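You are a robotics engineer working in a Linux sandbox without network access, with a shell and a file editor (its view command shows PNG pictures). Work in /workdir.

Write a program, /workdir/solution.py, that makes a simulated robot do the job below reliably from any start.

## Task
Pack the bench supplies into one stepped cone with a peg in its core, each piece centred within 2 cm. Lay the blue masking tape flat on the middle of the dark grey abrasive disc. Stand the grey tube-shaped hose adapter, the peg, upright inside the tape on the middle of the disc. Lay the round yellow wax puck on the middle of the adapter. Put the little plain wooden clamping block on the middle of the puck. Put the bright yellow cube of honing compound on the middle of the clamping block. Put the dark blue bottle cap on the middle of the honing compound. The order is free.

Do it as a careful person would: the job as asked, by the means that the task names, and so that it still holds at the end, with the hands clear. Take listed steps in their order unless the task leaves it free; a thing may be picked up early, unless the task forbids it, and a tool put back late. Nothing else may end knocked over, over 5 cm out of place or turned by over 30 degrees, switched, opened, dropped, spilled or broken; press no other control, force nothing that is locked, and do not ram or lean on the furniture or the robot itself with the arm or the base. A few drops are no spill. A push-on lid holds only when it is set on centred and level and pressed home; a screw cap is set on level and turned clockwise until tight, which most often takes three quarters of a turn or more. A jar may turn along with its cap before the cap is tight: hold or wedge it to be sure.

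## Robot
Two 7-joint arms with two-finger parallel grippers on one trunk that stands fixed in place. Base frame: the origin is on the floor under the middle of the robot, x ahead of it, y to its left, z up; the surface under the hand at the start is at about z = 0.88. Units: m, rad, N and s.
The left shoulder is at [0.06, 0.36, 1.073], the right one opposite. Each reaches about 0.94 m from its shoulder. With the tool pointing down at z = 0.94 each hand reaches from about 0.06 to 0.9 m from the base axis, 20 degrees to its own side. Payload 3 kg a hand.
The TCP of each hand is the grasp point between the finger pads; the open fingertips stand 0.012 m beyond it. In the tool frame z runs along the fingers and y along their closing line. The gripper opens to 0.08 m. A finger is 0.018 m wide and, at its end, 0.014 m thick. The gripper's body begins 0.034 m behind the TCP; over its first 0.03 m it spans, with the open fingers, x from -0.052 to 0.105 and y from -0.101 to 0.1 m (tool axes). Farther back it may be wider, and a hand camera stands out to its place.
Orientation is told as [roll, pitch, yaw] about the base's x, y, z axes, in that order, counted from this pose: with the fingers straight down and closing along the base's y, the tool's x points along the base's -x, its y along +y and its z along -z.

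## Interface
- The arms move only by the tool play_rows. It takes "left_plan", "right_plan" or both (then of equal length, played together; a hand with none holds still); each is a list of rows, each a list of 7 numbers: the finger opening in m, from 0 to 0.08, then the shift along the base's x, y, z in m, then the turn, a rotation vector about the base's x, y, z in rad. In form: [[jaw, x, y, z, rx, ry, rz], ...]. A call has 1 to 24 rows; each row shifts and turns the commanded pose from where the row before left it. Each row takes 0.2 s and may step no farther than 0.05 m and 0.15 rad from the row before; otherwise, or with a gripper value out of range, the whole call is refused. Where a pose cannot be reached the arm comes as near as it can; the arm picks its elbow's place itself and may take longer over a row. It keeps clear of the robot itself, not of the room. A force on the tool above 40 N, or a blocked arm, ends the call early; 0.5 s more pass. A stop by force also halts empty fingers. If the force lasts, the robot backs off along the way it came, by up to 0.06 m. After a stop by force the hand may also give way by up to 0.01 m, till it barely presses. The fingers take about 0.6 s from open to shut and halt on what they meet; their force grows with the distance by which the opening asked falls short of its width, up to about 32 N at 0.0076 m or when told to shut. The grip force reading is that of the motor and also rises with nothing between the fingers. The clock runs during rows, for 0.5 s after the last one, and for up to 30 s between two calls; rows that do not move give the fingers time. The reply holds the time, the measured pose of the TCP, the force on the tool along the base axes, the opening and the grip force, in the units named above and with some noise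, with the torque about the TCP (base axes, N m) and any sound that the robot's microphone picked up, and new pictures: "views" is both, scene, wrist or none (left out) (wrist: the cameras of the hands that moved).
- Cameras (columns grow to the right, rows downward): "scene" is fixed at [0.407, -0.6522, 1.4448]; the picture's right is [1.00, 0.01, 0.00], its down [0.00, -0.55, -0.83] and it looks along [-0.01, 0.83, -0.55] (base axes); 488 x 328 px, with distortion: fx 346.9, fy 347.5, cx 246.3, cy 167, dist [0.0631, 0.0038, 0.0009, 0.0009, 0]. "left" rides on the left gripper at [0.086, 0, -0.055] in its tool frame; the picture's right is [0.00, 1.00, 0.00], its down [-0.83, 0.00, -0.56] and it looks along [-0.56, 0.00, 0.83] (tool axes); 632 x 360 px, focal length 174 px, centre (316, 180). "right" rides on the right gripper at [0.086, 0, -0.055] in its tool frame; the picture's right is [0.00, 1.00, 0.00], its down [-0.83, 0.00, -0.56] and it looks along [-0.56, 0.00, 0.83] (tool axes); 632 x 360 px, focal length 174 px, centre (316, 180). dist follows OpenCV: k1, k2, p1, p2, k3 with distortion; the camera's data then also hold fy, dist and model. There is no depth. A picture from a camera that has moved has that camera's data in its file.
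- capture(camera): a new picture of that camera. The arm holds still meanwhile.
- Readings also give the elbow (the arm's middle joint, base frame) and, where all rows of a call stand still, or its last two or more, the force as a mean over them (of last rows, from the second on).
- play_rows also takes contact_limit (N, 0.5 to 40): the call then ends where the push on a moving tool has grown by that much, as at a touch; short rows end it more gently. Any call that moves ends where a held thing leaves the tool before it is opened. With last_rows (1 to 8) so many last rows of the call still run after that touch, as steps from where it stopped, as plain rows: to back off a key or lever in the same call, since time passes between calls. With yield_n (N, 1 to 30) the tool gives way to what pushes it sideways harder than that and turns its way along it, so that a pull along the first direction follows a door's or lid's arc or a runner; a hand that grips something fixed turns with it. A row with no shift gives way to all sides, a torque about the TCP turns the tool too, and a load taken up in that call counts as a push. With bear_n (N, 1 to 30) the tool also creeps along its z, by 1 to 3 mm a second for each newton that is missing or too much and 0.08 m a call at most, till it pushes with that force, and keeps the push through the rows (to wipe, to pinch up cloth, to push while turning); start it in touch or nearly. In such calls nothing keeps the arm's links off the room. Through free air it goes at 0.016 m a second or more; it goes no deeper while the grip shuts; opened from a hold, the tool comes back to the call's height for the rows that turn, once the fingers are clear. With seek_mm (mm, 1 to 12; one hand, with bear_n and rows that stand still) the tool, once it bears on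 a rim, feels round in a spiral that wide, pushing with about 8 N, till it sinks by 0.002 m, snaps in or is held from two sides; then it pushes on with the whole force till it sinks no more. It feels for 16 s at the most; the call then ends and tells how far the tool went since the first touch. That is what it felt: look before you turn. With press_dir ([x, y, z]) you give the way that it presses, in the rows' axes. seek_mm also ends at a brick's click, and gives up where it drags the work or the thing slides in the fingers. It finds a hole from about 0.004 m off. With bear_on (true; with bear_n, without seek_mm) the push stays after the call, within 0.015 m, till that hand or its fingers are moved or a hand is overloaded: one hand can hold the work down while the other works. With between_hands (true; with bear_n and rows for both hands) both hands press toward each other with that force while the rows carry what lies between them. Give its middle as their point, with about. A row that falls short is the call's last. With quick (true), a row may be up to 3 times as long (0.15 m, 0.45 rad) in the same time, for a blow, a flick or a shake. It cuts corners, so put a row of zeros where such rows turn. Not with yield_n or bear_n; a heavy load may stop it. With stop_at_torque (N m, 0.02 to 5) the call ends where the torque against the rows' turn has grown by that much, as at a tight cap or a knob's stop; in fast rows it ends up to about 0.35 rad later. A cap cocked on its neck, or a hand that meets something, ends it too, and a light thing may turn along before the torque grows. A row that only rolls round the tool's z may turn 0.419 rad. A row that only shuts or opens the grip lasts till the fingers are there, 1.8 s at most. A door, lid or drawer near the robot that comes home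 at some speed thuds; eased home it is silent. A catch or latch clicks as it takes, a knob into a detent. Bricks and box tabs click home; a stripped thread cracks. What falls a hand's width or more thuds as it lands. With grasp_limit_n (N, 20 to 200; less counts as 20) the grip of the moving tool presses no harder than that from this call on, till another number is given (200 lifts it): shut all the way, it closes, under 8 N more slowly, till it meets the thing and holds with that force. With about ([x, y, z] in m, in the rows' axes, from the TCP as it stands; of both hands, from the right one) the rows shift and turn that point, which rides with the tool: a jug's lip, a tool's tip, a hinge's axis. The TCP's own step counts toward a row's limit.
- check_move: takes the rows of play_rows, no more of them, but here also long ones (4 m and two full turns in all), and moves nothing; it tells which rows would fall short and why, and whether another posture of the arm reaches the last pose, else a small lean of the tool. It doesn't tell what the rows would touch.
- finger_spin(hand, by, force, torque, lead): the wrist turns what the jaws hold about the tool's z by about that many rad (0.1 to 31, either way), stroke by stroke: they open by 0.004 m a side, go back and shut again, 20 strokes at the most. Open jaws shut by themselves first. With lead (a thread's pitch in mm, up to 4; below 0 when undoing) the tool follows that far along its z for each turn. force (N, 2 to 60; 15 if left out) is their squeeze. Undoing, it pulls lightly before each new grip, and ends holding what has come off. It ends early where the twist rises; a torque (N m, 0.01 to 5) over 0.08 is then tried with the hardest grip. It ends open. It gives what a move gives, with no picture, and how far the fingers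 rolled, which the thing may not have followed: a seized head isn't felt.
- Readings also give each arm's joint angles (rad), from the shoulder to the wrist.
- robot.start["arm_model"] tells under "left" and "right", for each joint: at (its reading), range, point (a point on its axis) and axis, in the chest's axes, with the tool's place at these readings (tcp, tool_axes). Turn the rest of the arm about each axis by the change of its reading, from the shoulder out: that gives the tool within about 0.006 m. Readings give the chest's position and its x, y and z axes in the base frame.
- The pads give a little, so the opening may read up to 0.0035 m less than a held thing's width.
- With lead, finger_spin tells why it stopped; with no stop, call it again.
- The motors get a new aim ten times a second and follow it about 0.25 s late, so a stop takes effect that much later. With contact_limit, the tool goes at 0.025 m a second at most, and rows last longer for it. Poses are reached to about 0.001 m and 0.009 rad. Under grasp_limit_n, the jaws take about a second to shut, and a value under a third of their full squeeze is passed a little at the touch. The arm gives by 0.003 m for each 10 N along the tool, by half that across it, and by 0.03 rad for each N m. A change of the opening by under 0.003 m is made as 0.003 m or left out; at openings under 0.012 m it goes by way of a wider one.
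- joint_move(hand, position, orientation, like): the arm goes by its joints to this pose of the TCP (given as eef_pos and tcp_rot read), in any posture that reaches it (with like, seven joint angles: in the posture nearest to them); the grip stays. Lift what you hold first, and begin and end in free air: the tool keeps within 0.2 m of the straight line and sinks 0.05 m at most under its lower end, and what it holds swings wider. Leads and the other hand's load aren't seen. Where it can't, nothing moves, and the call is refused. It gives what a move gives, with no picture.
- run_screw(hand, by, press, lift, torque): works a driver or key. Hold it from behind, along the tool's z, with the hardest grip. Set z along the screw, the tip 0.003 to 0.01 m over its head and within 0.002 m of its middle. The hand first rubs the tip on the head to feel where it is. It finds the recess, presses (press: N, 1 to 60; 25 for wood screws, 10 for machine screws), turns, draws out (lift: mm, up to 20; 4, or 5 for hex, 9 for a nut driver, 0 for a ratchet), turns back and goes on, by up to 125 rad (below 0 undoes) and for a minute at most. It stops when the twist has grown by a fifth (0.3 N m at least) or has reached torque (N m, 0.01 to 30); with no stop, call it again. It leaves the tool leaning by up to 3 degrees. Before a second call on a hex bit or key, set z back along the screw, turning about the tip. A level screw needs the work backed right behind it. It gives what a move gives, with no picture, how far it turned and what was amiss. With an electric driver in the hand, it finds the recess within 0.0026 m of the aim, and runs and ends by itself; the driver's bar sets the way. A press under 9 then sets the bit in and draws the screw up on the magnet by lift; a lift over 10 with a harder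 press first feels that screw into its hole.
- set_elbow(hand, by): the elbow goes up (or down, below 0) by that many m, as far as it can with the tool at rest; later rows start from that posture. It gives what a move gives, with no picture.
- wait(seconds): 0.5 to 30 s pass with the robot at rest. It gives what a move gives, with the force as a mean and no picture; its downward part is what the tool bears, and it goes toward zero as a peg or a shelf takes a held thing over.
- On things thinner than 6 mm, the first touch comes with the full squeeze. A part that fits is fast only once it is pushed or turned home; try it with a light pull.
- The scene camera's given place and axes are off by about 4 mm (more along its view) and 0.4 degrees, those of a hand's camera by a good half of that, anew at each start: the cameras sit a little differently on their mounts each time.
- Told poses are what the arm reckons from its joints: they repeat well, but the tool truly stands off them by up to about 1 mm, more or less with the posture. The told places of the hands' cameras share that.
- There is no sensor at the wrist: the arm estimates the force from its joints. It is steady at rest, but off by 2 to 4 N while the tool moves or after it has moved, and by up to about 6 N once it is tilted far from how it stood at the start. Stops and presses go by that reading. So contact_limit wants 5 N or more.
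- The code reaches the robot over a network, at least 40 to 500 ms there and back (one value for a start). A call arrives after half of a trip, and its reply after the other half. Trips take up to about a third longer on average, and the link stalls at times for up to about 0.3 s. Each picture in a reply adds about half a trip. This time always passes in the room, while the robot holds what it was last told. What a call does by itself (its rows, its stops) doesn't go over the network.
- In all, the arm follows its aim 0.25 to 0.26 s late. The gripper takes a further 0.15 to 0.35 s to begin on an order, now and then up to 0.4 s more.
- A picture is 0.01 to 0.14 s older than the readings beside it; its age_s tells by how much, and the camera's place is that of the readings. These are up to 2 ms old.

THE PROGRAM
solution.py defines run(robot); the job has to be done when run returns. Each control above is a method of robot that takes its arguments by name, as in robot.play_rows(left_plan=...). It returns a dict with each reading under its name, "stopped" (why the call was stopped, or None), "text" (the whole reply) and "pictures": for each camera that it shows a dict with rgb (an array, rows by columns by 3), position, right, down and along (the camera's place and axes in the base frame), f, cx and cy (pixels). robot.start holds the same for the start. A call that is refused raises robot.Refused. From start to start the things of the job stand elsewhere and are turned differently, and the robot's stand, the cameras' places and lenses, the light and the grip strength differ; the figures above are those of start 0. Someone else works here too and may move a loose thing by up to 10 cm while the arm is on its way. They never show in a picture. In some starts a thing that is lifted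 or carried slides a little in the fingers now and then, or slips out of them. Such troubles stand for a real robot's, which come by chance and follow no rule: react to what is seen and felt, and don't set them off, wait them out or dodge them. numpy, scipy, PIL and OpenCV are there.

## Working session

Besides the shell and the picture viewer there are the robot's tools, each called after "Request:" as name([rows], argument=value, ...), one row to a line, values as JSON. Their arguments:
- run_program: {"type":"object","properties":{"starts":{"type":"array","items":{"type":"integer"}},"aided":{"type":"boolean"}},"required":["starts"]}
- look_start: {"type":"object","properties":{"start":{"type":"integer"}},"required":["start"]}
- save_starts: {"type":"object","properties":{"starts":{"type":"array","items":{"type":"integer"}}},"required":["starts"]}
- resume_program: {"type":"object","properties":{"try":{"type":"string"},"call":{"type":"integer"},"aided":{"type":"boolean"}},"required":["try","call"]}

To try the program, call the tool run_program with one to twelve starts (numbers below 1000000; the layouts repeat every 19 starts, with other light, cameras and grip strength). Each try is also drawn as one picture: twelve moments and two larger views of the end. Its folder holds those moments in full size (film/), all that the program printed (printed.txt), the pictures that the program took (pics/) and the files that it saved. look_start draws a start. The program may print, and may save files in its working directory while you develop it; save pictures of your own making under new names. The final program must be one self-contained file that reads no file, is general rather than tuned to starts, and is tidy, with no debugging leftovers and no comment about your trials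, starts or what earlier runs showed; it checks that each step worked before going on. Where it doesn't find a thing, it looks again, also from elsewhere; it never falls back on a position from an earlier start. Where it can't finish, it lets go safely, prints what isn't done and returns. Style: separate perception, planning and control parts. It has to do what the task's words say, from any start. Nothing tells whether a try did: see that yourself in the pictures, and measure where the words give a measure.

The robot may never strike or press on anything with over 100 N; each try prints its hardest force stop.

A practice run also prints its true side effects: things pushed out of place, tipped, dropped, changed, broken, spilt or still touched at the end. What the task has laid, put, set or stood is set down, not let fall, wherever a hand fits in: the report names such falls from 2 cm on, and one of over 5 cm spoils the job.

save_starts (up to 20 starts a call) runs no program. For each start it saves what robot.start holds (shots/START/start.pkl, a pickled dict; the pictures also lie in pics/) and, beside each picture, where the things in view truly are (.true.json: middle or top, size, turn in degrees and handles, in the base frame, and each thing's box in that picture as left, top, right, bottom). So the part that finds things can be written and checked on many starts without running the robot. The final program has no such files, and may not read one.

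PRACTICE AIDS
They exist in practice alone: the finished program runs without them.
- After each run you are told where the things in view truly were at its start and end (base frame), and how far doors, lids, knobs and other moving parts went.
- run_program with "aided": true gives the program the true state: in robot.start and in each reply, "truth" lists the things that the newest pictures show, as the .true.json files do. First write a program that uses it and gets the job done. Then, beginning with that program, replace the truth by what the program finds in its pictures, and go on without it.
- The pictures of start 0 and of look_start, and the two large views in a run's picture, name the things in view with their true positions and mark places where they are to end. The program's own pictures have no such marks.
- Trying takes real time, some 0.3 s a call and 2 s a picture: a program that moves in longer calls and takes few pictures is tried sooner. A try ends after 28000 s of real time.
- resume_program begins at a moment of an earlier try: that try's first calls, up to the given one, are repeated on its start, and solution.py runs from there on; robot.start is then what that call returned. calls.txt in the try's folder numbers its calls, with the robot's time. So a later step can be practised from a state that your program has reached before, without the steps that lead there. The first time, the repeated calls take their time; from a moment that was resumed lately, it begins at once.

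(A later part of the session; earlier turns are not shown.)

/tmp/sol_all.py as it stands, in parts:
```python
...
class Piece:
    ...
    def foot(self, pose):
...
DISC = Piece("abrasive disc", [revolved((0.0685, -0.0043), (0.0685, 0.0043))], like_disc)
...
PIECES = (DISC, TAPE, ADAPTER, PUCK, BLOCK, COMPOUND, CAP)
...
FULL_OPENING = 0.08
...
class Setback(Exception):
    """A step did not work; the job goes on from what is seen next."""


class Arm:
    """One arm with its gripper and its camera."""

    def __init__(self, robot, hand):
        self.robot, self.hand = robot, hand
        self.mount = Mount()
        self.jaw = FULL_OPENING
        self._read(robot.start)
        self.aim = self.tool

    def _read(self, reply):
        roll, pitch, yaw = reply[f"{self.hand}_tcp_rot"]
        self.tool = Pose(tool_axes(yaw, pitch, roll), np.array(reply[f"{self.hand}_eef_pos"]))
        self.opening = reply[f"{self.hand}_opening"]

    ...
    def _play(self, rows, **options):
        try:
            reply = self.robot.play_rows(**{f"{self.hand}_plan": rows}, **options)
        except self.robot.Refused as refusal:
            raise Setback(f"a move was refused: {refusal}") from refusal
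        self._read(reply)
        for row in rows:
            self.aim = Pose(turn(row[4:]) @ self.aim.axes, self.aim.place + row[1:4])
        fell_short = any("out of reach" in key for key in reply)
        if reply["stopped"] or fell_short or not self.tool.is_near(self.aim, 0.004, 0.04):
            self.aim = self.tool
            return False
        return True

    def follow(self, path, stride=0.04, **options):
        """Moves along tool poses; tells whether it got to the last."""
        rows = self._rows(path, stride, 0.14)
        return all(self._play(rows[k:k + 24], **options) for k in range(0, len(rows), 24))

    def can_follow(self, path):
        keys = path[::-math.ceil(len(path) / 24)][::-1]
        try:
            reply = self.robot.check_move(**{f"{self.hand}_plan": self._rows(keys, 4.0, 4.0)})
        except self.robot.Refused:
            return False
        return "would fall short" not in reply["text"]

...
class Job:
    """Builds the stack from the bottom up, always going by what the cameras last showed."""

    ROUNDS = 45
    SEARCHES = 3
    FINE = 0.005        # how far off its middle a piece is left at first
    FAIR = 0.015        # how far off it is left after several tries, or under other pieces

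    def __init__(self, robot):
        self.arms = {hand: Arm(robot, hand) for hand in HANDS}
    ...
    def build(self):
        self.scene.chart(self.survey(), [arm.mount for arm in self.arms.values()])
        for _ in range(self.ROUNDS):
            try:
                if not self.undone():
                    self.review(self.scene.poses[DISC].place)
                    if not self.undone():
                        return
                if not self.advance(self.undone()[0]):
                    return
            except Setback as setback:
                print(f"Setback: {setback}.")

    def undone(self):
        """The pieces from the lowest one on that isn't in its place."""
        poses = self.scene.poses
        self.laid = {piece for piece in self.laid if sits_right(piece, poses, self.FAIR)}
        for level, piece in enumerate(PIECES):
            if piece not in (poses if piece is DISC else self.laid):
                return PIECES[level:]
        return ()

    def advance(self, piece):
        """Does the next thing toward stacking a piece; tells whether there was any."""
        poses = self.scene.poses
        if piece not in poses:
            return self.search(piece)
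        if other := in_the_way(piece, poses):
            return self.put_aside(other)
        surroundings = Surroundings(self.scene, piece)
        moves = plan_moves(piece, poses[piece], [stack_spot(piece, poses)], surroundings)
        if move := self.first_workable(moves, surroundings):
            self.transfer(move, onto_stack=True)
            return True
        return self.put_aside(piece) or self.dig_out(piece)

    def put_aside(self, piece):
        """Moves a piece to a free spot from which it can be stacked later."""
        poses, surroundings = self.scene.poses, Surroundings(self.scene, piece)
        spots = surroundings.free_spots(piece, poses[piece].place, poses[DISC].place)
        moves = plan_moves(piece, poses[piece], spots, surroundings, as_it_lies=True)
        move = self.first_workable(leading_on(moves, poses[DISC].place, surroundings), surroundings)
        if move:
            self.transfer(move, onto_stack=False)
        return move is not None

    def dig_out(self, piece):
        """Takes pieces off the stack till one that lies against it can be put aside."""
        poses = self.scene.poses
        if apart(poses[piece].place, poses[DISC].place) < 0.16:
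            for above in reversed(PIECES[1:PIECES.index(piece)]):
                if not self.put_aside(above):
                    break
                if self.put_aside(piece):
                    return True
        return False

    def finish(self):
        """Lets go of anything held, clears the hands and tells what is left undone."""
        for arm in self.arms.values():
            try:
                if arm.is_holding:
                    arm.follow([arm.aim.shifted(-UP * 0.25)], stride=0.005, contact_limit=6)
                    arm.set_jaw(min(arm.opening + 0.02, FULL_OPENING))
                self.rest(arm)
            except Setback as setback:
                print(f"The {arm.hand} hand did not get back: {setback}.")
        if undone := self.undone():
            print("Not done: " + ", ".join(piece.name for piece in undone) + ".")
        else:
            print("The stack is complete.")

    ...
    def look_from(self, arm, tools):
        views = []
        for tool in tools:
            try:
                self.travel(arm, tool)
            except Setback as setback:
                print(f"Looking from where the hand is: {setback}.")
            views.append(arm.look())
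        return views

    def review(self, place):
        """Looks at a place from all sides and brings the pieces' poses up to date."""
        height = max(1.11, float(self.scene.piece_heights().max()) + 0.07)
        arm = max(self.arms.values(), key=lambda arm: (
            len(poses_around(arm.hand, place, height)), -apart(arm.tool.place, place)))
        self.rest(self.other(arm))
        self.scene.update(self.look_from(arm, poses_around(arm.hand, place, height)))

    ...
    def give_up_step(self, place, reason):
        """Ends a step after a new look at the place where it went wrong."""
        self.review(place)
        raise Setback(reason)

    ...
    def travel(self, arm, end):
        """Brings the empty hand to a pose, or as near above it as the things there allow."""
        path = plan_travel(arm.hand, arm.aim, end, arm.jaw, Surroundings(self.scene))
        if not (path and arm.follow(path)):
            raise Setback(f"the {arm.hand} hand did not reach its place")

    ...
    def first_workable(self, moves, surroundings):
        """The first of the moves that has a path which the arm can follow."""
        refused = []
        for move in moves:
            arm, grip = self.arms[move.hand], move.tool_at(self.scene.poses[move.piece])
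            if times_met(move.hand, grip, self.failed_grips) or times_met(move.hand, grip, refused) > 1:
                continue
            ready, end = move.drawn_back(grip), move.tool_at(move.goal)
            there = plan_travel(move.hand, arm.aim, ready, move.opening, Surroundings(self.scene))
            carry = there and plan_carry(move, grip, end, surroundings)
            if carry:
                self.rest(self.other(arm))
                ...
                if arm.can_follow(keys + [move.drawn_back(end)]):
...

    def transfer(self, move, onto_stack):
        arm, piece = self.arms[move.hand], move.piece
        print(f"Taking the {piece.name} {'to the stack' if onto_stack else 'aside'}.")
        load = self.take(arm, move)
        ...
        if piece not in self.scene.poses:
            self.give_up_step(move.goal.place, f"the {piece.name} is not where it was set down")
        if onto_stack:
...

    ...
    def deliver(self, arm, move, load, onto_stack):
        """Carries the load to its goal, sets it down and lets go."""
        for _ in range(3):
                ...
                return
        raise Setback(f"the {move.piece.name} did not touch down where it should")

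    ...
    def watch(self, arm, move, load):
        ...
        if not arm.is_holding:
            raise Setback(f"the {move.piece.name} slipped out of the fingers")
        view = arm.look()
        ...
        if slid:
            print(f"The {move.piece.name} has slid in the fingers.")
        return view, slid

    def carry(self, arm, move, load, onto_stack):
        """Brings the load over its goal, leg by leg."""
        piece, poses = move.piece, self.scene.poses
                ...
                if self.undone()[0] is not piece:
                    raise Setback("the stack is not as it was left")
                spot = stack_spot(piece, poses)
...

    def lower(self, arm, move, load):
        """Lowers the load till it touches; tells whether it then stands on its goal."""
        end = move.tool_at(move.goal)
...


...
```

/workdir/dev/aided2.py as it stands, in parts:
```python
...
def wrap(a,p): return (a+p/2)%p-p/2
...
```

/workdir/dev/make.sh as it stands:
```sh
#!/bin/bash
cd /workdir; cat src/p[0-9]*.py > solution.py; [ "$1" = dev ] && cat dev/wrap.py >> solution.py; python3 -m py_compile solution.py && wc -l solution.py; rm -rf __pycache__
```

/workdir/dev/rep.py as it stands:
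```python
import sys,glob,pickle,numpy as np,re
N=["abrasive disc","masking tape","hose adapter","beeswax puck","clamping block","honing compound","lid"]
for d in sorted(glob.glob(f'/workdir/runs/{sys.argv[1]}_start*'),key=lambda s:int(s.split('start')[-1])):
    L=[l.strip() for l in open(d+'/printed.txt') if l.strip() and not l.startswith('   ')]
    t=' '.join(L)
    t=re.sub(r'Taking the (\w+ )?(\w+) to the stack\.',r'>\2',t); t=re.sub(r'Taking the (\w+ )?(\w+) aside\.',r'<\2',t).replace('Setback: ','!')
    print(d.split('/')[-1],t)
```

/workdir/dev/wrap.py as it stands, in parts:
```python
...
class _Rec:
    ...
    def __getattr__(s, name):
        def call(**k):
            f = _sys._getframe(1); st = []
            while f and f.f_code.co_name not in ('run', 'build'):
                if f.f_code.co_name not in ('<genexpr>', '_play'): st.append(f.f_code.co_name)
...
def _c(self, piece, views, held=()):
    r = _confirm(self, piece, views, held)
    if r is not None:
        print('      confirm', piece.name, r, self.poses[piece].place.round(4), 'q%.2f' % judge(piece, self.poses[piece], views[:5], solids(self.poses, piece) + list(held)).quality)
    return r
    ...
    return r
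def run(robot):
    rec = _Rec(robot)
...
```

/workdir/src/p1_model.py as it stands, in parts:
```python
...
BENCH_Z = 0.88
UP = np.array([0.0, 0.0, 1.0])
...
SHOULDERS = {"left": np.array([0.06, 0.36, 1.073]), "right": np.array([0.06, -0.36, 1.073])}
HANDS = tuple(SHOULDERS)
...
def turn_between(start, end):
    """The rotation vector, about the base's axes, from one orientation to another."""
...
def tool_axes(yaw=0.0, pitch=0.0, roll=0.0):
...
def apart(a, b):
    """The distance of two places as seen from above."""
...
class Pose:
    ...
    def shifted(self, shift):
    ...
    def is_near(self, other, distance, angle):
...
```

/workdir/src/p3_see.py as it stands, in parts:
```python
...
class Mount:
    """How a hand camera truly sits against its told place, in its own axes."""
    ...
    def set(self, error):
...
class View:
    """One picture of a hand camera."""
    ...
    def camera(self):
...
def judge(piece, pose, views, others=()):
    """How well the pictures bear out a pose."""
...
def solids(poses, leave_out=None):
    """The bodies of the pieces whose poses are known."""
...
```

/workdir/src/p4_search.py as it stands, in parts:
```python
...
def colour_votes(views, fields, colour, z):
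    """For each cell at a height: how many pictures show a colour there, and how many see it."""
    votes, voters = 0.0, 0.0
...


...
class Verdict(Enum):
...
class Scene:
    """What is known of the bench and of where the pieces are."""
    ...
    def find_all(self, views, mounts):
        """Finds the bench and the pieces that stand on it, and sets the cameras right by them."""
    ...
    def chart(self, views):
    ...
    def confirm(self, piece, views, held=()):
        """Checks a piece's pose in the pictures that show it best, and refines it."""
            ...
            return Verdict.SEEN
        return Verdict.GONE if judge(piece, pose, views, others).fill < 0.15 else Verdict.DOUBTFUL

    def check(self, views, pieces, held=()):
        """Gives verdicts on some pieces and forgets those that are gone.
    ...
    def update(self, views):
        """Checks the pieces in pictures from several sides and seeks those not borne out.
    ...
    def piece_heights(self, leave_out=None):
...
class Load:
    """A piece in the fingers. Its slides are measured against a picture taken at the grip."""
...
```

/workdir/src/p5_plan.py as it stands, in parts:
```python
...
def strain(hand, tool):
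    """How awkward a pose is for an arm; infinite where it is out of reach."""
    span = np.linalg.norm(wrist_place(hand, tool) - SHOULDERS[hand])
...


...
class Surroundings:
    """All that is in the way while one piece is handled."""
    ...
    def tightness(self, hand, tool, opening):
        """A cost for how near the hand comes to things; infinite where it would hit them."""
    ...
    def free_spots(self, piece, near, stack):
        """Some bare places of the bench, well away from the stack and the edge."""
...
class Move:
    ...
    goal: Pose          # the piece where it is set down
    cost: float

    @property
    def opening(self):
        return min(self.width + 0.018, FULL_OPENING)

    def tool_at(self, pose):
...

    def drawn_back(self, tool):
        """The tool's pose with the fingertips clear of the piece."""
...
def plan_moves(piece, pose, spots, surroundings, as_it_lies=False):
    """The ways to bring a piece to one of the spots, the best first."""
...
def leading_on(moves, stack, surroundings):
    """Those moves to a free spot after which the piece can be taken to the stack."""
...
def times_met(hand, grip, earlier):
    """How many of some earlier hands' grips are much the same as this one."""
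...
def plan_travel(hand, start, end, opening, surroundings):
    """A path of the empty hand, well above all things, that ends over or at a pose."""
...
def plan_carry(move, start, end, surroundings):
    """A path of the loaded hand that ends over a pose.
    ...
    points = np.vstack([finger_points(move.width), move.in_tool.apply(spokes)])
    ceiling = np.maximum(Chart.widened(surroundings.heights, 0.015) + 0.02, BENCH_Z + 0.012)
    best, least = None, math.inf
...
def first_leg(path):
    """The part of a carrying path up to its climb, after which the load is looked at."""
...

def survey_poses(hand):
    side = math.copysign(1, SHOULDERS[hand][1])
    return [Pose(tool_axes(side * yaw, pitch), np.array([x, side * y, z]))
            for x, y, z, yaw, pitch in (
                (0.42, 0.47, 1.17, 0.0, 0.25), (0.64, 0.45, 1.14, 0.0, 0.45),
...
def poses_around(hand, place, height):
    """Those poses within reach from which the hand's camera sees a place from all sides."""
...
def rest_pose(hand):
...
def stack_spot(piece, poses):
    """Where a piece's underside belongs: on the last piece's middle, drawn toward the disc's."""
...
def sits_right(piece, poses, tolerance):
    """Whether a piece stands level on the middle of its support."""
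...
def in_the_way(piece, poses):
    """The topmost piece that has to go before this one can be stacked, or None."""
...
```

```bash
cd /workdir && sed -i 's/judge(piece, pose, views, others).fill < 0.15/judge(piece, pose, views, others).fill < 0.25/' src/p4_search.py && cat > src/p6_control.py <<'EOF'


# =============================================================================
# Control
# =============================================================================

class Setback(Exception):
    """A step did not work; the job goes on from what is seen next."""


class Arm:
    """One arm with its gripper and its camera."""

    def __init__(self, robot, hand):
        self.robot, self.hand = robot, hand
        self.mount = Mount()
        self.jaw = FULL_OPENING
        self._read(robot.start)

    def _read(self, reply):
        roll, pitch, yaw = reply[f"{self.hand}_tcp_rot"]
        self.tool = Pose(tool_axes(yaw, pitch, roll), np.array(reply[f"{self.hand}_eef_pos"]))
        self.opening = reply[f"{self.hand}_opening"]

    def _rows(self, path, stride, swing):
        rows = []
        for start, end in zip([self.tool] + path, path):
            shift, spin = end.place - start.place, turn_between(start.axes, end.axes)
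            count = math.ceil(max(np.linalg.norm(shift) / stride, np.linalg.norm(spin) / swing, 1))
            rows += [[self.jaw] + (np.r_[shift, spin] / count).tolist()] * count
        return rows

    def _play(self, rows, **options):
        """Plays rows; tells whether they ran to their end."""
        try:
            reply = self.robot.play_rows(**{f"{self.hand}_plan": rows}, **options)
        except self.robot.Refused as refusal:
            raise Setback(f"a move was refused: {refusal}") from refusal
        self._read(reply)
        if "left the tool" in (reply["stopped"] or ""):
            self._read(self.robot.wait(seconds=1.0))    # the fingers are still closing
        return not (reply["stopped"] or any("out of reach" in key for key in reply))

    def follow(self, path, stride=0.04, **options):
        """Moves along tool poses; tells whether it got to the last."""
        rows = self._rows(path, stride, 0.14)
        return (all(self._play(rows[k:k + 24], **options) for k in range(0, len(rows), 24))
                and self.tool.is_near(path[-1], 0.006, 0.05))

    def rise(self, height):
        self.follow([self.tool.shifted(UP * height)], stride=0.02)

    def sink_till_touch(self):
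        self.follow([self.tool.shifted(UP * (BENCH_Z - self.tool.place[2]))], stride=0.005,
                    contact_limit=6)

    def can_follow(self, path):
        keys = path[::-math.ceil(len(path) / 24)][::-1]
        try:
            reply = self.robot.check_move(**{f"{self.hand}_plan": self._rows(keys, 4.0, 4.0)})
        except self.robot.Refused:
            return False
        return "would fall short" not in reply["text"]

    def set_jaw(self, opening):
        self.jaw = float(min(opening, FULL_OPENING))
        self._play([[self.jaw] + [0.0] * 6])

    @property
    def is_holding(self):
        return self.jaw == 0 and self.opening > 0.006

    def look(self):
        picture = self.robot.capture(camera=self.hand)["pictures"][self.hand]
        return View(picture, self.mount, self.tool, self.opening)


class Job:
    """Builds the stack from the bottom up, always going by what the cameras last showed."""

    ROUNDS = 45
    SEARCHES = 3        # how many may be in vain
    FINE = 0.005        # how far off its middle a piece is left at first
    FAIR = 0.015        # how far off it is left after several tries, or under other pieces

    def __init__(self, robot):
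        self.arms = {hand: Arm(robot, hand) for hand in HANDS}
        self.scene = Scene()
        self.laid = set()               # pieces that were set down on the stack and checked there
        self.tries = Counter()
        self.failed_grips = []
        self.vain_searches = 0

    # The job as a whole

    def build(self):
        views = self.survey(0)
        self.scene.find_all(views, [arm.mount for arm in self.arms.values()])
        self.scene.chart(views)
        for _ in range(self.ROUNDS):
            try:
                if not self.undone():
                    self.review(self.scene.poses[DISC].place)
                    if not self.undone():
                        return
                if self.missing() and self.vain_searches < self.SEARCHES:
                    self.search()
                elif not self.advance(self.undone()[0]):
                    return
            except Setback as setback:
                print(f"Setback: {setback}.")

    def missing(self):
        return [piece for piece in PIECES if piece not in self.scene.poses]

    def undone(self):
        """The pieces from the lowest one on that isn't in its place."""
        poses = self.scene.poses
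        done = [DISC in poses] + [piece in self.laid and sits_right(piece, poses, self.FAIR)
                                  for piece in PIECES[1:]]
        return () if all(done) else PIECES[done.index(False):]

    def advance(self, piece):
        """Does the next thing toward stacking a piece; tells whether there was any."""
        poses = self.scene.poses
        if piece not in poses:
            return False
        if other := in_the_way(piece, poses):
            return self.put_aside(other)
        surroundings = Surroundings(self.scene, piece)
        moves = plan_moves(piece, poses[piece], [stack_spot(piece, poses)], surroundings)
        if move := self.first_workable(moves, surroundings):
            self.transfer(move, onto_stack=True)
            return True
        return self.put_aside(piece) or self.dig_out(piece)

    def put_aside(self, piece):
        """Moves a piece to a free spot from which it can be stacked later."""
        poses, surroundings = self.scene.poses, Surroundings(self.scene, piece)
        spots = surroundings.free_spots(piece, poses[piece].place, poses[DISC].place)
        moves = plan_moves(piece, poses[piece], spots, surroundings, as_it_lies=True)
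        move = self.first_workable(leading_on(moves, poses[DISC].place, surroundings), surroundings)
        if move:
            self.transfer(move, onto_stack=False)
        return move is not None

    def dig_out(self, piece):
        """Takes pieces off the stack till one that lies against it can be put aside."""
        poses = self.scene.poses
        if apart(poses[piece].place, poses[DISC].place) < 0.16:
            for above in reversed(PIECES[1:PIECES.index(piece)]):
                if not self.put_aside(above):
                    break
                if self.put_aside(piece):
                    return True
        return False

    def finish(self):
        """Lets go of anything held, clears the hands and tells what is left undone."""
        for arm in self.arms.values():
            try:
                if arm.is_holding:
                    arm.sink_till_touch()
                    arm.set_jaw(arm.opening + 0.02)
                self.rest(arm)
            except Setback as setback:
                print(f"The {arm.hand} hand did not get back: {setback}.")
        if undone := self.undone():
            print(f"Not done: {names(undone)}.")
        else:
            print("The stack is complete.")

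    # Looking

    def survey(self, attempt):
        views = []
        for arm in self.arms.values():
            views += self.look_from(arm, survey_poses(arm.hand, attempt))
        return views

    def look_from(self, arm, tools):
        self.rest(self.other(arm))
        views = []
        for tool in tools:
            try:
                self.travel(arm, tool)
            except Setback as setback:
                print(f"Looking from where the hand is: {setback}.")
            views.append(arm.look())
        return views

    def review(self, place):
        """Looks at a place from all sides and brings the pieces' poses up to date."""
        height = max(1.11, float(self.scene.piece_heights().max()) + 0.07)
        arm = max(self.arms.values(), key=lambda arm: (
            len(poses_around(arm.hand, place, height)), -apart(arm.tool.place, place)))
        return self.scene.update(self.look_from(arm, poses_around(arm.hand, place, height)))

    def search(self):
        """Looks for the missing pieces over the whole bench, then from nearer by."""
        print(f"Searching for: {names(self.missing())}.")
        views = self.survey(1 + self.vain_searches)
        for piece, place in self.scene.update(views):
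            if piece in self.missing():
                self.review(place)
        self.scene.chart(views)
        self.vain_searches += bool(self.missing())

    def give_up_step(self, place, reason):
        """Ends a step after a new look at the place where it went wrong."""
        self.review(place)
        raise Setback(reason)

    # Moving the empty hand

    def other(self, arm):
        return next(other for other in self.arms.values() if other is not arm)

    def rest(self, arm):
        if not arm.tool.is_near(rest_pose(arm.hand), 0.02, 0.2):
            self.travel(arm, rest_pose(arm.hand))

    def travel(self, arm, end):
        """Brings the empty hand to a pose, or as near above it as the things there allow."""
        path = plan_travel(arm.hand, arm.tool, end, arm.jaw, Surroundings(self.scene))
        if not (path and arm.follow(path)):
            raise Setback(f"the {arm.hand} hand did not reach its place")

    def withdraw(self, arm, move):
        """Lets go, with no more opening than is needed, and draws the fingers back, then up."""
        if arm.is_holding:
            arm.set_jaw(arm.opening + 0.01)
        clear = move.drawn_back(arm.tool)
        arm.follow([clear, clear.shifted(UP * 0.03)], stride=0.012)
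        arm.set_jaw(move.opening)

    # Moving a piece

    def first_workable(self, moves, surroundings):
        """The first of the moves that has a path which the arm can follow."""
        refused, everything = [], Surroundings(self.scene)
        for move in moves:
            arm, grip = self.arms[move.hand], move.tool_at(self.scene.poses[move.piece])
            if times_met(arm.hand, grip, self.failed_grips) or times_met(arm.hand, grip, refused) > 1:
                continue
            ready, end = move.drawn_back(grip), move.tool_at(move.goal)
            there = plan_travel(arm.hand, arm.tool, ready, move.opening, everything)
            carry = there and plan_carry(move, grip, end, surroundings)
            if carry:
                self.rest(self.other(arm))
                keys = there[::4] + [there[-1], ready, grip] + carry[::4] + [carry[-1], end]
                if arm.can_follow(keys + [move.drawn_back(end)]):
                    return move
            refused.append((arm.hand, grip))
            if len(refused) >= 40:
                break
        return None

    def transfer(self, move, onto_stack):
        """Takes a piece to its goal and checks that it stands there."""
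        arm, piece, poses = self.arms[move.hand], move.piece, self.scene.poses
        print(f"Taking the {piece.name} {'to the stack' if onto_stack else 'aside'}.")
        load = self.take(arm, move)
        try:
            self.deliver(arm, move, load, onto_stack)
        except Setback as setback:
            place = arm.tool.place
            if arm.is_holding:
                self.abandon(arm, move, load)
            else:
                self.withdraw(arm, move)
            self.give_up_step(place, str(setback))
        near = [other for other in PIECES
                if other in poses and apart(poses[other].place, move.goal.place) < 0.15]
        if self.scene.check([arm.look()], near)[piece] is not Verdict.SEEN:
            self.review(move.goal.place)
        if onto_stack:
            self.tries[piece] += 1
            if sits_right(piece, poses, self.FINE if self.tries[piece] < 3 else self.FAIR):
                self.laid.add(piece)

    def take(self, arm, move):
        """Grips a piece and tells how it sits in the fingers."""
        piece, poses = move.piece, self.scene.poses
        planned = poses[piece]
        self.travel(arm, move.drawn_back(move.tool_at(planned)).shifted(UP * 0.07))
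        arm.set_jaw(move.opening)
        try:
            self.reach_round(arm, move, planned)
            arm.set_jaw(0.0)
            if abs(arm.opening - move.width) > 0.006:
                raise Setback(f"the fingers did not close on the {piece.name} as they should")
        except Setback as setback:
            self.failed_grips.append((arm.hand, move.tool_at(planned)))
            self.withdraw(arm, move)
            self.give_up_step(planned.place, str(setback))
        view = arm.look()
        self.scene.confirm(piece, [view])
        self.laid.discard(piece)
        load = Load(piece, poses.pop(piece), view)
        move.in_tool = load.in_tool
        return load

    def reach_round(self, arm, move, planned):
        """Comes down on a piece, looking at it twice on the way, till the fingers are beside it."""
        ready = move.drawn_back(self.aim_at(arm, move, planned))
        over = ready.shifted(UP * (arm.tool.place[2] - ready.place[2]))
        if not arm.follow([over, ready], stride=0.02):
            raise Setback(f"the hand did not get to the {move.piece.name}")
        grip = self.aim_at(arm, move, planned)
        if not (arm.follow([move.drawn_back(grip), grip], stride=0.005, contact_limit=8)
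                or arm.tool.is_near(grip, 0.002, 0.03)):
            raise Setback(f"the fingers did not get round the {move.piece.name}")

    def aim_at(self, arm, move, planned):
        """The tool's pose for the grip, by a new picture."""
        piece, poses = move.piece, self.scene.poses
        verdict = self.scene.check([arm.look()], [piece])[piece]
        if (verdict in (Verdict.DOUBTFUL, Verdict.GONE)
                or not poses[piece].is_near(planned, 0.008, 0.15)):
            raise Setback(f"the {piece.name} is not where it was")
        return move.tool_at(poses[piece])

    def deliver(self, arm, move, load, onto_stack):
        """Carries the load to its goal, sets it down and lets go."""
        for _ in range(3):
            self.carry(arm, move, load, onto_stack)
            if self.lower(arm, move, load):
                resting = arm.tool @ load.in_tool
                self.scene.poses[move.piece] = move.piece.resting(
                    move.goal.axes, resting.place, move.piece.foot(move.goal))
                self.withdraw(arm, move)
                return
        raise Setback(f"the {move.piece.name} did not touch down where it should")

    def abandon(self, arm, move, load):
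        """Carries the load, high over all things, to a free spot and sets it down there."""
        piece, surroundings = move.piece, Surroundings(self.scene)
        stack = self.scene.poses.get(DISC, move.goal).place
        move.floor = max(piece.foot(arm.tool @ load.in_tool) + 0.02, BENCH_Z + 0.05)
        for spot in surroundings.free_spots(piece, arm.tool.place, stack):
            move.goal = piece.resting(move.goal.axes, spot, BENCH_Z)
            end = move.tool_at(move.goal)
            if strain(arm.hand, end) + surroundings.tightness(arm.hand, end, move.opening) < math.inf:
                try:
                    self.deliver(arm, move, load, onto_stack=False)
                    return
                except Setback as setback:
                    print(f"Setback: {setback}.")
            if not arm.is_holding:
                break
        if arm.is_holding:
            arm.sink_till_touch()
        self.withdraw(arm, move)

    def watch(self, arm, move, load):
        """Checks that the load is still held, and how; gives the picture."""
        if not arm.is_holding:
            raise Setback(f"the {move.piece.name} slipped out of the fingers")
        view = arm.look()
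        if load.watch(view):
            print(f"The {move.piece.name} has slid in the fingers.")
        move.in_tool = load.in_tool
        return view

    def carry(self, arm, move, load, onto_stack):
        """Brings the load over its goal, leg by leg."""
        for _ in range(12):
            path = plan_carry(move, arm.tool, move.tool_at(move.goal), Surroundings(self.scene))
            if not path:
                raise Setback(f"there is no way on with the {move.piece.name}")
            leg = first_leg(path)
            ran = arm.follow(leg, stride=0.03)
            view = self.watch(arm, move, load)
            if not ran:
                raise Setback(f"the hand was held up with the {move.piece.name}")
            if leg is path:
                if onto_stack:
                    self.aim_at_stack(view, move, load)
                if apart(arm.tool.place, move.tool_at(move.goal).place) < 0.008:
                    return
        raise Setback(f"the {move.piece.name} did not get to its goal")

    def aim_at_stack(self, view, move, load):
        """Checks the stack under the load and sets the goal by it."""
        piece = move.piece
        held = solids({piece: view.tool @ load.in_tool})
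        verdicts = self.scene.check([view], PIECES[:PIECES.index(piece)], held).values()
        if self.undone()[0] is not piece or (Verdict.DOUBTFUL in verdicts
                                             and Verdict.SEEN not in verdicts):
            raise Setback("the stack is not as it was left")
        spot = stack_spot(piece, self.scene.poses)
        move.goal = piece.resting(move.goal.axes, spot, spot[2])

    def lower(self, arm, move, load):
        """Lowers the load till it touches; tells whether it then stands on its goal."""
        end = move.tool_at(move.goal)
        over = end.shifted(UP * (arm.tool.place[2] - end.place[2]))
        arm.follow([over, end.shifted(UP * 0.005)], stride=0.005, contact_limit=6)
        touched = False
        for _ in range(2):
            if arm.is_holding:
                touched = not arm.follow([end.shifted(-UP * 0.007)], stride=0.001, contact_limit=5)
                if arm.is_holding and touched and abs(arm.tool.place[2] - end.place[2]) < 0.003:
                    return True
        self.watch(arm, move, load)
        resting = arm.tool @ load.in_tool
        return (touched and apart(resting.place, move.goal.place) < 0.008
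                and abs(move.piece.foot(resting) - move.piece.foot(move.goal)) < 0.005)


def names(pieces):
    return ", ".join(piece.name for piece in pieces)


def run(robot):
    job = Job(robot)
    try:
        job.build()
    except Exception as error:    # whatever went wrong, the hands still have to let go safely
        print(f"Stopping: {error}.")
    job.finish()
EOF
python3 - <<'EOF'
def sub(path, old, new):
    s=open(path).read(); assert s.count(old)==1,(path,old,s.count(old))
    open(path,'w').write(s.replace(old,new))
P='/workdir/src/p5_plan.py'
sub(P,'''    cost: float

    @property
    def opening''','''    cost: float
    floor: float = BENCH_Z + 0.012      # the lowest level at which it is carried

    @property
    def opening''')
sub(P,'+ 0.02, BENCH_Z + 0.012)','+ 0.02, move.floor)')
sub(P,'''def survey_poses(hand):
    side = math.copysign(1, SHOULDERS[hand][1])
    return [Pose(tool_axes(side * yaw, pitch), np.array([x, side * y, z]))
''','''def survey_poses(hand, attempt):
    """Poses from which a hand sees its half of the bench; other ones at each attempt."""
    side = math.copysign(1, SHOULDERS[hand][1])
    ahead, out = ((0.0, 0.0), (-0.05, 0.06), (0.03, -0.07), (-0.02, 0.16))[attempt]
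    return [Pose(tool_axes(side * yaw, pitch), np.array([x + ahead, side * (y + out), z]))
''')
W='/workdir/dev/wrap.py'
sub(W,"""    if r is not None:
        print('      confirm', piece.name, r, self.poses[piece].place.round(4), 'q%.2f' % judge(piece, self.poses[piece], views[:5], solids(self.poses, piece) + list(held)).quality)""",
"""    if r is not Verdict.HIDDEN:
        print('      confirm', piece.name, r.name, self.poses[piece].place.round(4), 'q%.2f' % judge(piece, self.poses[piece], views, solids(self.poses, piece) + list(held)).quality if len(views) < 5 else '')""")
sub(W,"def run(robot):","""_build = Job.build
def _b(self):
    try: _build(self)
    except Exception: _tb.print_exc(file=_sys.stdout); raise
Job.build = _b
def run(robot):""")
sub(W,"('run', 'build')","('run', 'build', '_b')")
EOF
dev/make.sh dev; python3 - <<'EOF'
import sys; sys.path.insert(0,'/workdir/dev')
from lib import *
for a in range(4): print(a,[round(float(strain('left',t)),1) for t in survey_poses('left',a)])
EOF
```

```text
1710 solution.py
0 [0.9, 1.8, 0.8, 0.4, 1.1, 2.1, 0.9, 0.5]
1 [0.9, 1.8, 0.7, 0.5, 0.9, 1.8, 0.8, 0.6]
2 [0.8, 2.2, 0.8, 0.4, 1.2, inf, 2.5, 0.6]
3 [1.1, 1.9, 1.1, 0.8, 0.8, 1.8, 0.7, 0.5]
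```

```bash
cd /workdir && sed -i 's/(-0.05, 0.06), (0.03, -0.07)/(-0.05, 0.06), (-0.03, -0.07)/' src/p5_plan.py && dev/make.sh dev
```

```text
1710 solution.py
```

Request:
run_program(starts=[18,1,2,5,7,8], aided=true)

```text
start 18: the program ran to its end; ended at 279 s after 183 calls; force stops 0; side effects: none; picture: runs/007_start18/film.png
truly, at the start (base frame, m): masking tape middle [0.391, 0.047, 0.892], turned -78.0 degrees; abrasive disc middle [0.486, -0.146, 0.884], turned 16.0 degrees; hose adapter middle [0.43, 0.387, 0.925], turned -97.0 degrees; beeswax puck middle [0.359, -0.445, 0.891], turned 112.0 degrees; clamping block middle [0.548, -0.317, 0.893], turned -43.0 degrees; honing compound middle [0.533, -0.513, 0.893], turned 28.0 degrees; lid middle [0.53, -0.402, 0.888], turned -90.0 degrees; beech blank middle [0.424, -0.602, 0.9], turned -85.0 degrees; wax tin lid middle [0.554, -0.622, 0.916], turned -90.0 degrees; sanding block middle [0.634, -0.522, 0.895], turned -5.0 degrees; wax tin middle [0.554, -0.622, 0.899], turned -90.0 degrees; worn carbide insert middle [0.629, 0.17, 0.954], turned -108.0 degrees; walnut panel middle [0.659, -0.362, 0.889], turned -90.0 degrees; helical cutterhead middle [0.629, 0.18, 0.923], turned -90.0 degrees; carbide insert middle [0.612, -0.03, 0.885], turned -90.0 degrees; carbide insert middle [0.612, -0.07, 0.885], turned -81.0 degrees
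truly, at the end (base frame, m): masking tape middle [0.485, -0.146, 0.901], turned -78.0 degrees; abrasive disc middle [0.486, -0.146, 0.884], turned 16.0 degrees; hose adapter middle [0.487, -0.147, 0.934], turned -128.0 degrees; beeswax puck middle [0.486, -0.148, 0.99], turned 85.0 degrees; clamping block middle [0.486, -0.148, 1.014], turned 17.0 degrees; honing compound middle [0.487, -0.148, 1.04], turned 29.0 degrees; lid middle [0.485, -0.147, 1.061], turned -60.0 degrees; beech blank middle [0.424, -0.602, 0.9], turned -85.0 degrees; wax tin lid middle [0.554, -0.622, 0.916], turned -90.0 degrees; wax tin middle [0.554, -0.622, 0.899], turned -90.0 degrees

start 1: the program ran to its end; ended at 275 s after 167 calls; force stops 0; side effects: none; picture: runs/007_start1/film.png
truly, at the start (base frame, m): masking tape middle [0.409, 0.249, 0.892], turned 88.0 degrees; abrasive disc middle [0.45, 0.11, 0.884], turned -90.0 degrees; hose adapter middle [0.523, 0.667, 0.925], turned 123.0 degrees; beeswax puck middle [0.384, -0.051, 0.891], turned 58.0 degrees; clamping block middle [0.554, -0.097, 0.893], turned 14.0 degrees; honing compound middle [0.455, -0.163, 0.893], turned 89.0 degrees; lid middle [0.53, -0.17, 0.888], turned -90.0 degrees; worn carbide insert middle [0.629, 0.22, 0.954], turned -108.0 degrees; waterstone middle [0.624, 0.51, 0.898], turned -90.0 degrees; carbide insert middle [0.612, -0.02, 0.885], turned -81.0 degrees; insert tray middle [0.624, 0.0, 0.888], turned -90.0 degrees; carbide insert middle [0.612, 0.02, 0.885], turned -90.0 degrees; carbide insert middle [0.636, -0.02, 0.885], turned -63.0 degrees; carbide insert middle [0.636, 0.02, 0.885], turned -72.0 degrees; helical cutterhead middle [0.629, 0.23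, 0.923], turned -90.0 degrees; walnut panel middle [0.659, -0.13, 0.889], turned -90.0 degrees
truly, at the end (base frame, m): masking tape middle [0.45, 0.109, 0.901], turned 88.0 degrees; abrasive disc middle [0.45, 0.11, 0.884], turned -90.0 degrees; hose adapter middle [0.45, 0.11, 0.934], turned 64.0 degrees; beeswax puck middle [0.448, 0.111, 0.99], turned 88.0 degrees; clamping block middle [0.448, 0.11, 1.014], turned 45.0 degrees; honing compound middle [0.449, 0.109, 1.04], turned 119.0 degrees; lid middle [0.449, 0.11, 1.061], turned -81.0 degrees; beech blank middle [0.424, -0.37, 0.9], turned -85.0 degrees
truly, parts that move: walnut peg slides from 0 (shut) to 20 (open) mm: 0 at the start, 0 to 0 on the way, 0 at the end

start 2: the program ran to its end; ended at 333 s after 186 calls; force stops 0; side effects: none; picture: runs/007_start2/film.png
truly, at the start (base frame, m): masking tape middle [0.4, 0.272, 0.892], turned -41.0 degrees; abrasive disc middle [0.425, 0.073, 0.884], turned 72.0 degrees; hose adapter middle [0.387, 0.409, 0.925], turned -103.0 degrees; beeswax puck middle [0.405, -0.259, 0.891], turned 72.0 degrees; clamping block middle [0.735, -0.104, 0.893], turned -121.0 degrees; honing compound middle [0.379, -0.155, 0.893], turned -66.0 degrees; lid middle [0.586, -0.28, 0.888], turned -90.0 degrees; worn carbide insert middle [0.629, 0.22, 0.954], turned -108.0 degrees; helical cutterhead middle [0.629, 0.23, 0.923], turned -90.0 degrees; cutterhead cradle middle [0.629, 0.22, 0.903], turned -90.0 degrees; carbide insert middle [0.612, -0.02, 0.885], turned -81.0 degrees; carbide insert middle [0.636, -0.02, 0.885], turned -63.0 degrees; walnut panel middle [0.715, -0.24, 0.889], turned -90.0 degrees; waterstone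 middle [0.624, 0.51, 0.898], turned -90.0 degrees; insert tray middle [0.624, 0.0, 0.888], turned -90.0 degrees; brass brush middle [0.711, 0.219, 0.889], turned -87.0 degrees
truly, at the end (base frame, m): masking tape middle [0.425, 0.072, 0.901], turned -41.0 degrees; abrasive disc middle [0.425, 0.073, 0.884], turned 72.0 degrees; hose adapter middle [0.425, 0.072, 0.934], turned -133.0 degrees; beeswax puck middle [0.425, 0.074, 0.99], turned 72.0 degrees; clamping block middle [0.425, 0.073, 1.014], turned -120.0 degrees; honing compound middle [0.425, 0.072, 1.04], turned -36.0 degrees; lid middle [0.425, 0.072, 1.061], turned -60.0 degrees; beech blank middle [0.48, -0.48, 0.9], turned -85.0 degrees; wax tin lid middle [0.61, -0.5, 0.916], turned -90.0 degrees

start 5: the program ran to its end; ended at 262 s after 164 calls; force stops 0; side effects: none; picture: runs/007_start5/film.png
truly, at the start (base frame, m): masking tape middle [0.435, 0.098, 0.892], turned 99.0 degrees; abrasive disc middle [0.514, -0.095, 0.884], turned -85.0 degrees; hose adapter middle [0.484, 0.323, 0.925], turned -164.0 degrees; beeswax puck middle [0.707, -0.164, 0.891], turned -159.0 degrees; clamping block middle [0.415, -0.31, 0.893], turned 71.0 degrees; honing compound middle [0.556, -0.282, 0.893], turned -106.0 degrees; lid middle [0.58, -0.336, 0.888], turned -90.0 degrees; worn carbide insert middle [0.679, 0.22, 0.954], turned -108.0 degrees; helical cutterhead middle [0.679, 0.23, 0.923], turned -90.0 degrees; carbide insert middle [0.662, 0.02, 0.885], turned -90.0 degrees; cutterhead cradle middle [0.679, 0.22, 0.903], turned -90.0 degrees; carbide insert middle [0.686, 0.02, 0.885], turned -72.0 degrees; insert tray middle [0.674, 0.0, 0.888], turned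 -90.0 degrees; carbide insert middle [0.662, -0.02, 0.885], turned -81.0 degrees; carbide insert middle [0.686, -0.02, 0.885], turned -63.0 degrees; star wrench middle [0.79, 0.01, 0.889], turned -90.0 degrees
truly, at the end (base frame, m): masking tape middle [0.514, -0.096, 0.901], turned 99.0 degrees; abrasive disc middle [0.514, -0.095, 0.884], turned -85.0 degrees; hose adapter middle [0.515, -0.096, 0.934], turned 166.0 degrees; beeswax puck middle [0.514, -0.096, 0.99], turned -69.0 degrees; clamping block middle [0.513, -0.096, 1.014], turned 102.0 degrees; honing compound middle [0.514, -0.096, 1.04], turned -76.0 degrees; lid middle [0.514, -0.097, 1.061], turned -61.0 degrees; beech blank middle [0.474, -0.536, 0.9], turned -85.0 degrees; wax tin lid middle [0.604, -0.556, 0.916], turned -90.0 degrees

start 7: the program ran to its end; ended at 269 s after 171 calls; force stops 0; side effects: none; picture: runs/007_start7/film.png
truly, at the start (base frame, m): masking tape middle [0.437, 0.393, 0.892], turned 96.0 degrees; abrasive disc middle [0.46, 0.13, 0.884], turned -92.0 degrees; hose adapter middle [0.49, 0.592, 0.925], turned 88.0 degrees; beeswax puck middle [0.376, -0.059, 0.891], turned -122.0 degrees; clamping block middle [0.48, -0.103, 0.893], turned 66.0 degrees; honing compound middle [0.466, -0.177, 0.893], turned -151.0 degrees; lid middle [0.53, -0.175, 0.888], turned -90.0 degrees; carbide insert middle [0.612, 0.03, 0.885], turned -81.0 degrees; worn carbide insert middle [0.629, 0.27, 0.954], turned -108.0 degrees; carbide insert middle [0.636, 0.03, 0.885], turned -63.0 degrees; insert tray middle [0.624, 0.05, 0.888], turned -90.0 degrees; carbide insert middle [0.612, 0.07, 0.885], turned -90.0 degrees; walnut panel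 middle [0.659, -0.135, 0.889], turned -90.0 degrees; carbide insert middle [0.636, 0.07, 0.885], turned -72.0 degrees; helical cutterhead middle [0.629, 0.28, 0.923], turned -90.0 degrees; star wrench middle [0.74, 0.06, 0.889], turned -90.0 degrees
truly, at the end (base frame, m): masking tape middle [0.459, 0.13, 0.901], turned 65.0 degrees; abrasive disc middle [0.46, 0.13, 0.884], turned -92.0 degrees; hose adapter middle [0.458, 0.13, 0.934], turned 27.0 degrees; beeswax puck middle [0.458, 0.131, 0.99], turned -122.0 degrees; clamping block middle [0.458, 0.13, 1.014], turned 67.0 degrees; honing compound middle [0.46, 0.13, 1.04], turned -121.0 degrees; lid middle [0.46, 0.13, 1.061], turned -90.0 degrees; beech blank middle [0.424, -0.375, 0.9], turned -85.0 degrees

start 8: the program ran to its end; ended at 258 s after 166 calls; force stops 0; side effects: none; picture: runs/007_start8/film.png
truly, at the start (base frame, m): masking tape middle [0.508, 0.29, 0.892], turned 179.0 degrees; abrasive disc middle [0.382, -0.025, 0.884], turned 93.0 degrees; hose adapter middle [0.462, 0.463, 0.925], turned -141.0 degrees; beeswax puck middle [0.451, -0.159, 0.891], turned 79.0 degrees; clamping block middle [0.624, -0.123, 0.893], turned 0.0 degrees; honing compound middle [0.435, -0.29, 0.893], turned 21.0 degrees; lid middle [0.53, -0.315, 0.888], turned -90.0 degrees; worn carbide insert middle [0.629, 0.22, 0.954], turned -108.0 degrees; helical cutterhead middle [0.629, 0.23, 0.923], turned -90.0 degrees; cutterhead cradle middle [0.629, 0.22, 0.903], turned -90.0 degrees; brass brush middle [0.711, 0.219, 0.889], turned -87.0 degrees; carbide insert middle [0.612, 0.02, 0.885], turned -90.0 degrees; carbide insert middle [0.636, 0.02, 0.885], turned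 -72.0 degrees; insert tray middle [0.624, 0.0, 0.888], turned -90.0 degrees; walnut panel middle [0.659, -0.275, 0.889], turned -90.0 degrees; carbide insert middle [0.612, -0.02, 0.885], turned -81.0 degrees
truly, at the end (base frame, m): masking tape middle [0.382, -0.024, 0.901], turned 151.0 degrees; abrasive disc middle [0.382, -0.025, 0.884], turned 93.0 degrees; hose adapter middle [0.383, -0.025, 0.934], turned 158.0 degrees; beeswax puck middle [0.381, -0.026, 0.99], turned 49.0 degrees; clamping block middle [0.38, -0.026, 1.014], turned 30.0 degrees; honing compound middle [0.382, -0.025, 1.04], turned -38.0 degrees; lid middle [0.381, -0.026, 1.061], turned -30.0 degrees; beech blank middle [0.424, -0.515, 0.9], turned -85.0 degrees; wax tin lid middle [0.554, -0.535, 0.916], turned -90.0 degrees; wax tin middle [0.554, -0.535, 0.899], turned -90.0 degrees
```

```bash
cd /workdir; python3 dev/rep.py 007 | cut -c1-600; python3 dev/rel.py 007; grep -c "DOUBTFUL\|GONE" runs/007_*/printed.txt; grep -h "DOUBTFUL\|GONE" runs/007_*/printed.txt | head -20
```

```text
007_start1 >tape >adapter >puck >block >compound >cap The stack is complete.
007_start2 >tape !the masking tape is not where it was. >tape >adapter >puck >block >compound >cap The stack is complete.
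007_start5 >tape >adapter >puck >block >compound >cap The stack is complete.
007_start7 >tape >adapter >puck >block >compound >cap The stack is complete.
007_start8 >tape >adapter >puck >block >compound >cap The stack is complete.
007_start18 >tape >adapter >puck !the wax puck is not where it was. >puck >block >compound >cap The stack is complete.
masking tape [1, 0, 0, 0, 1, 0, 1, 0, 1, 0, 0, 0]
hose adapter [0, 0, 0, 0, 0, 0, 0, 0, 0, 0, 0, 0]
beeswax puck [0, 0, 0, 0, 0, 0, 1, 0, 0, 0, 0, 0]
clamping block [0, 0, 0, 0, 0, 0, 0, 0, 0, 0, 0, 0]
honing compound [0, 0, 0, 0, 0, 0, 0, 0, 0, 0, 0, 0]
lid [0, 0, 1, 0, 0, 0, 1, 0, 0, 0, 0, 0]
runs/007_start1/printed.txt:0
runs/007_start18/printed.txt:4
runs/007_start2/printed.txt:1
runs/007_start5/printed.txt:0
runs/007_start7/printed.txt:0
runs/007_start8/printed.txt:0
      confirm wax puck DOUBTFUL [ 0.3589 -0.4461  0.891 ] q0.00
      confirm wax puck GONE [ 0.3589 -0.4461  0.891 ] q0.00
      confirm wax puck GONE [ 0.4269 -0.4935  0.891 ] q0.01
      confirm clamping block DOUBTFUL [ 0.4868 -0.1491  1.0136] q0.31
      confirm masking tape GONE [0.3999 0.2721 0.8925] q0.00
```

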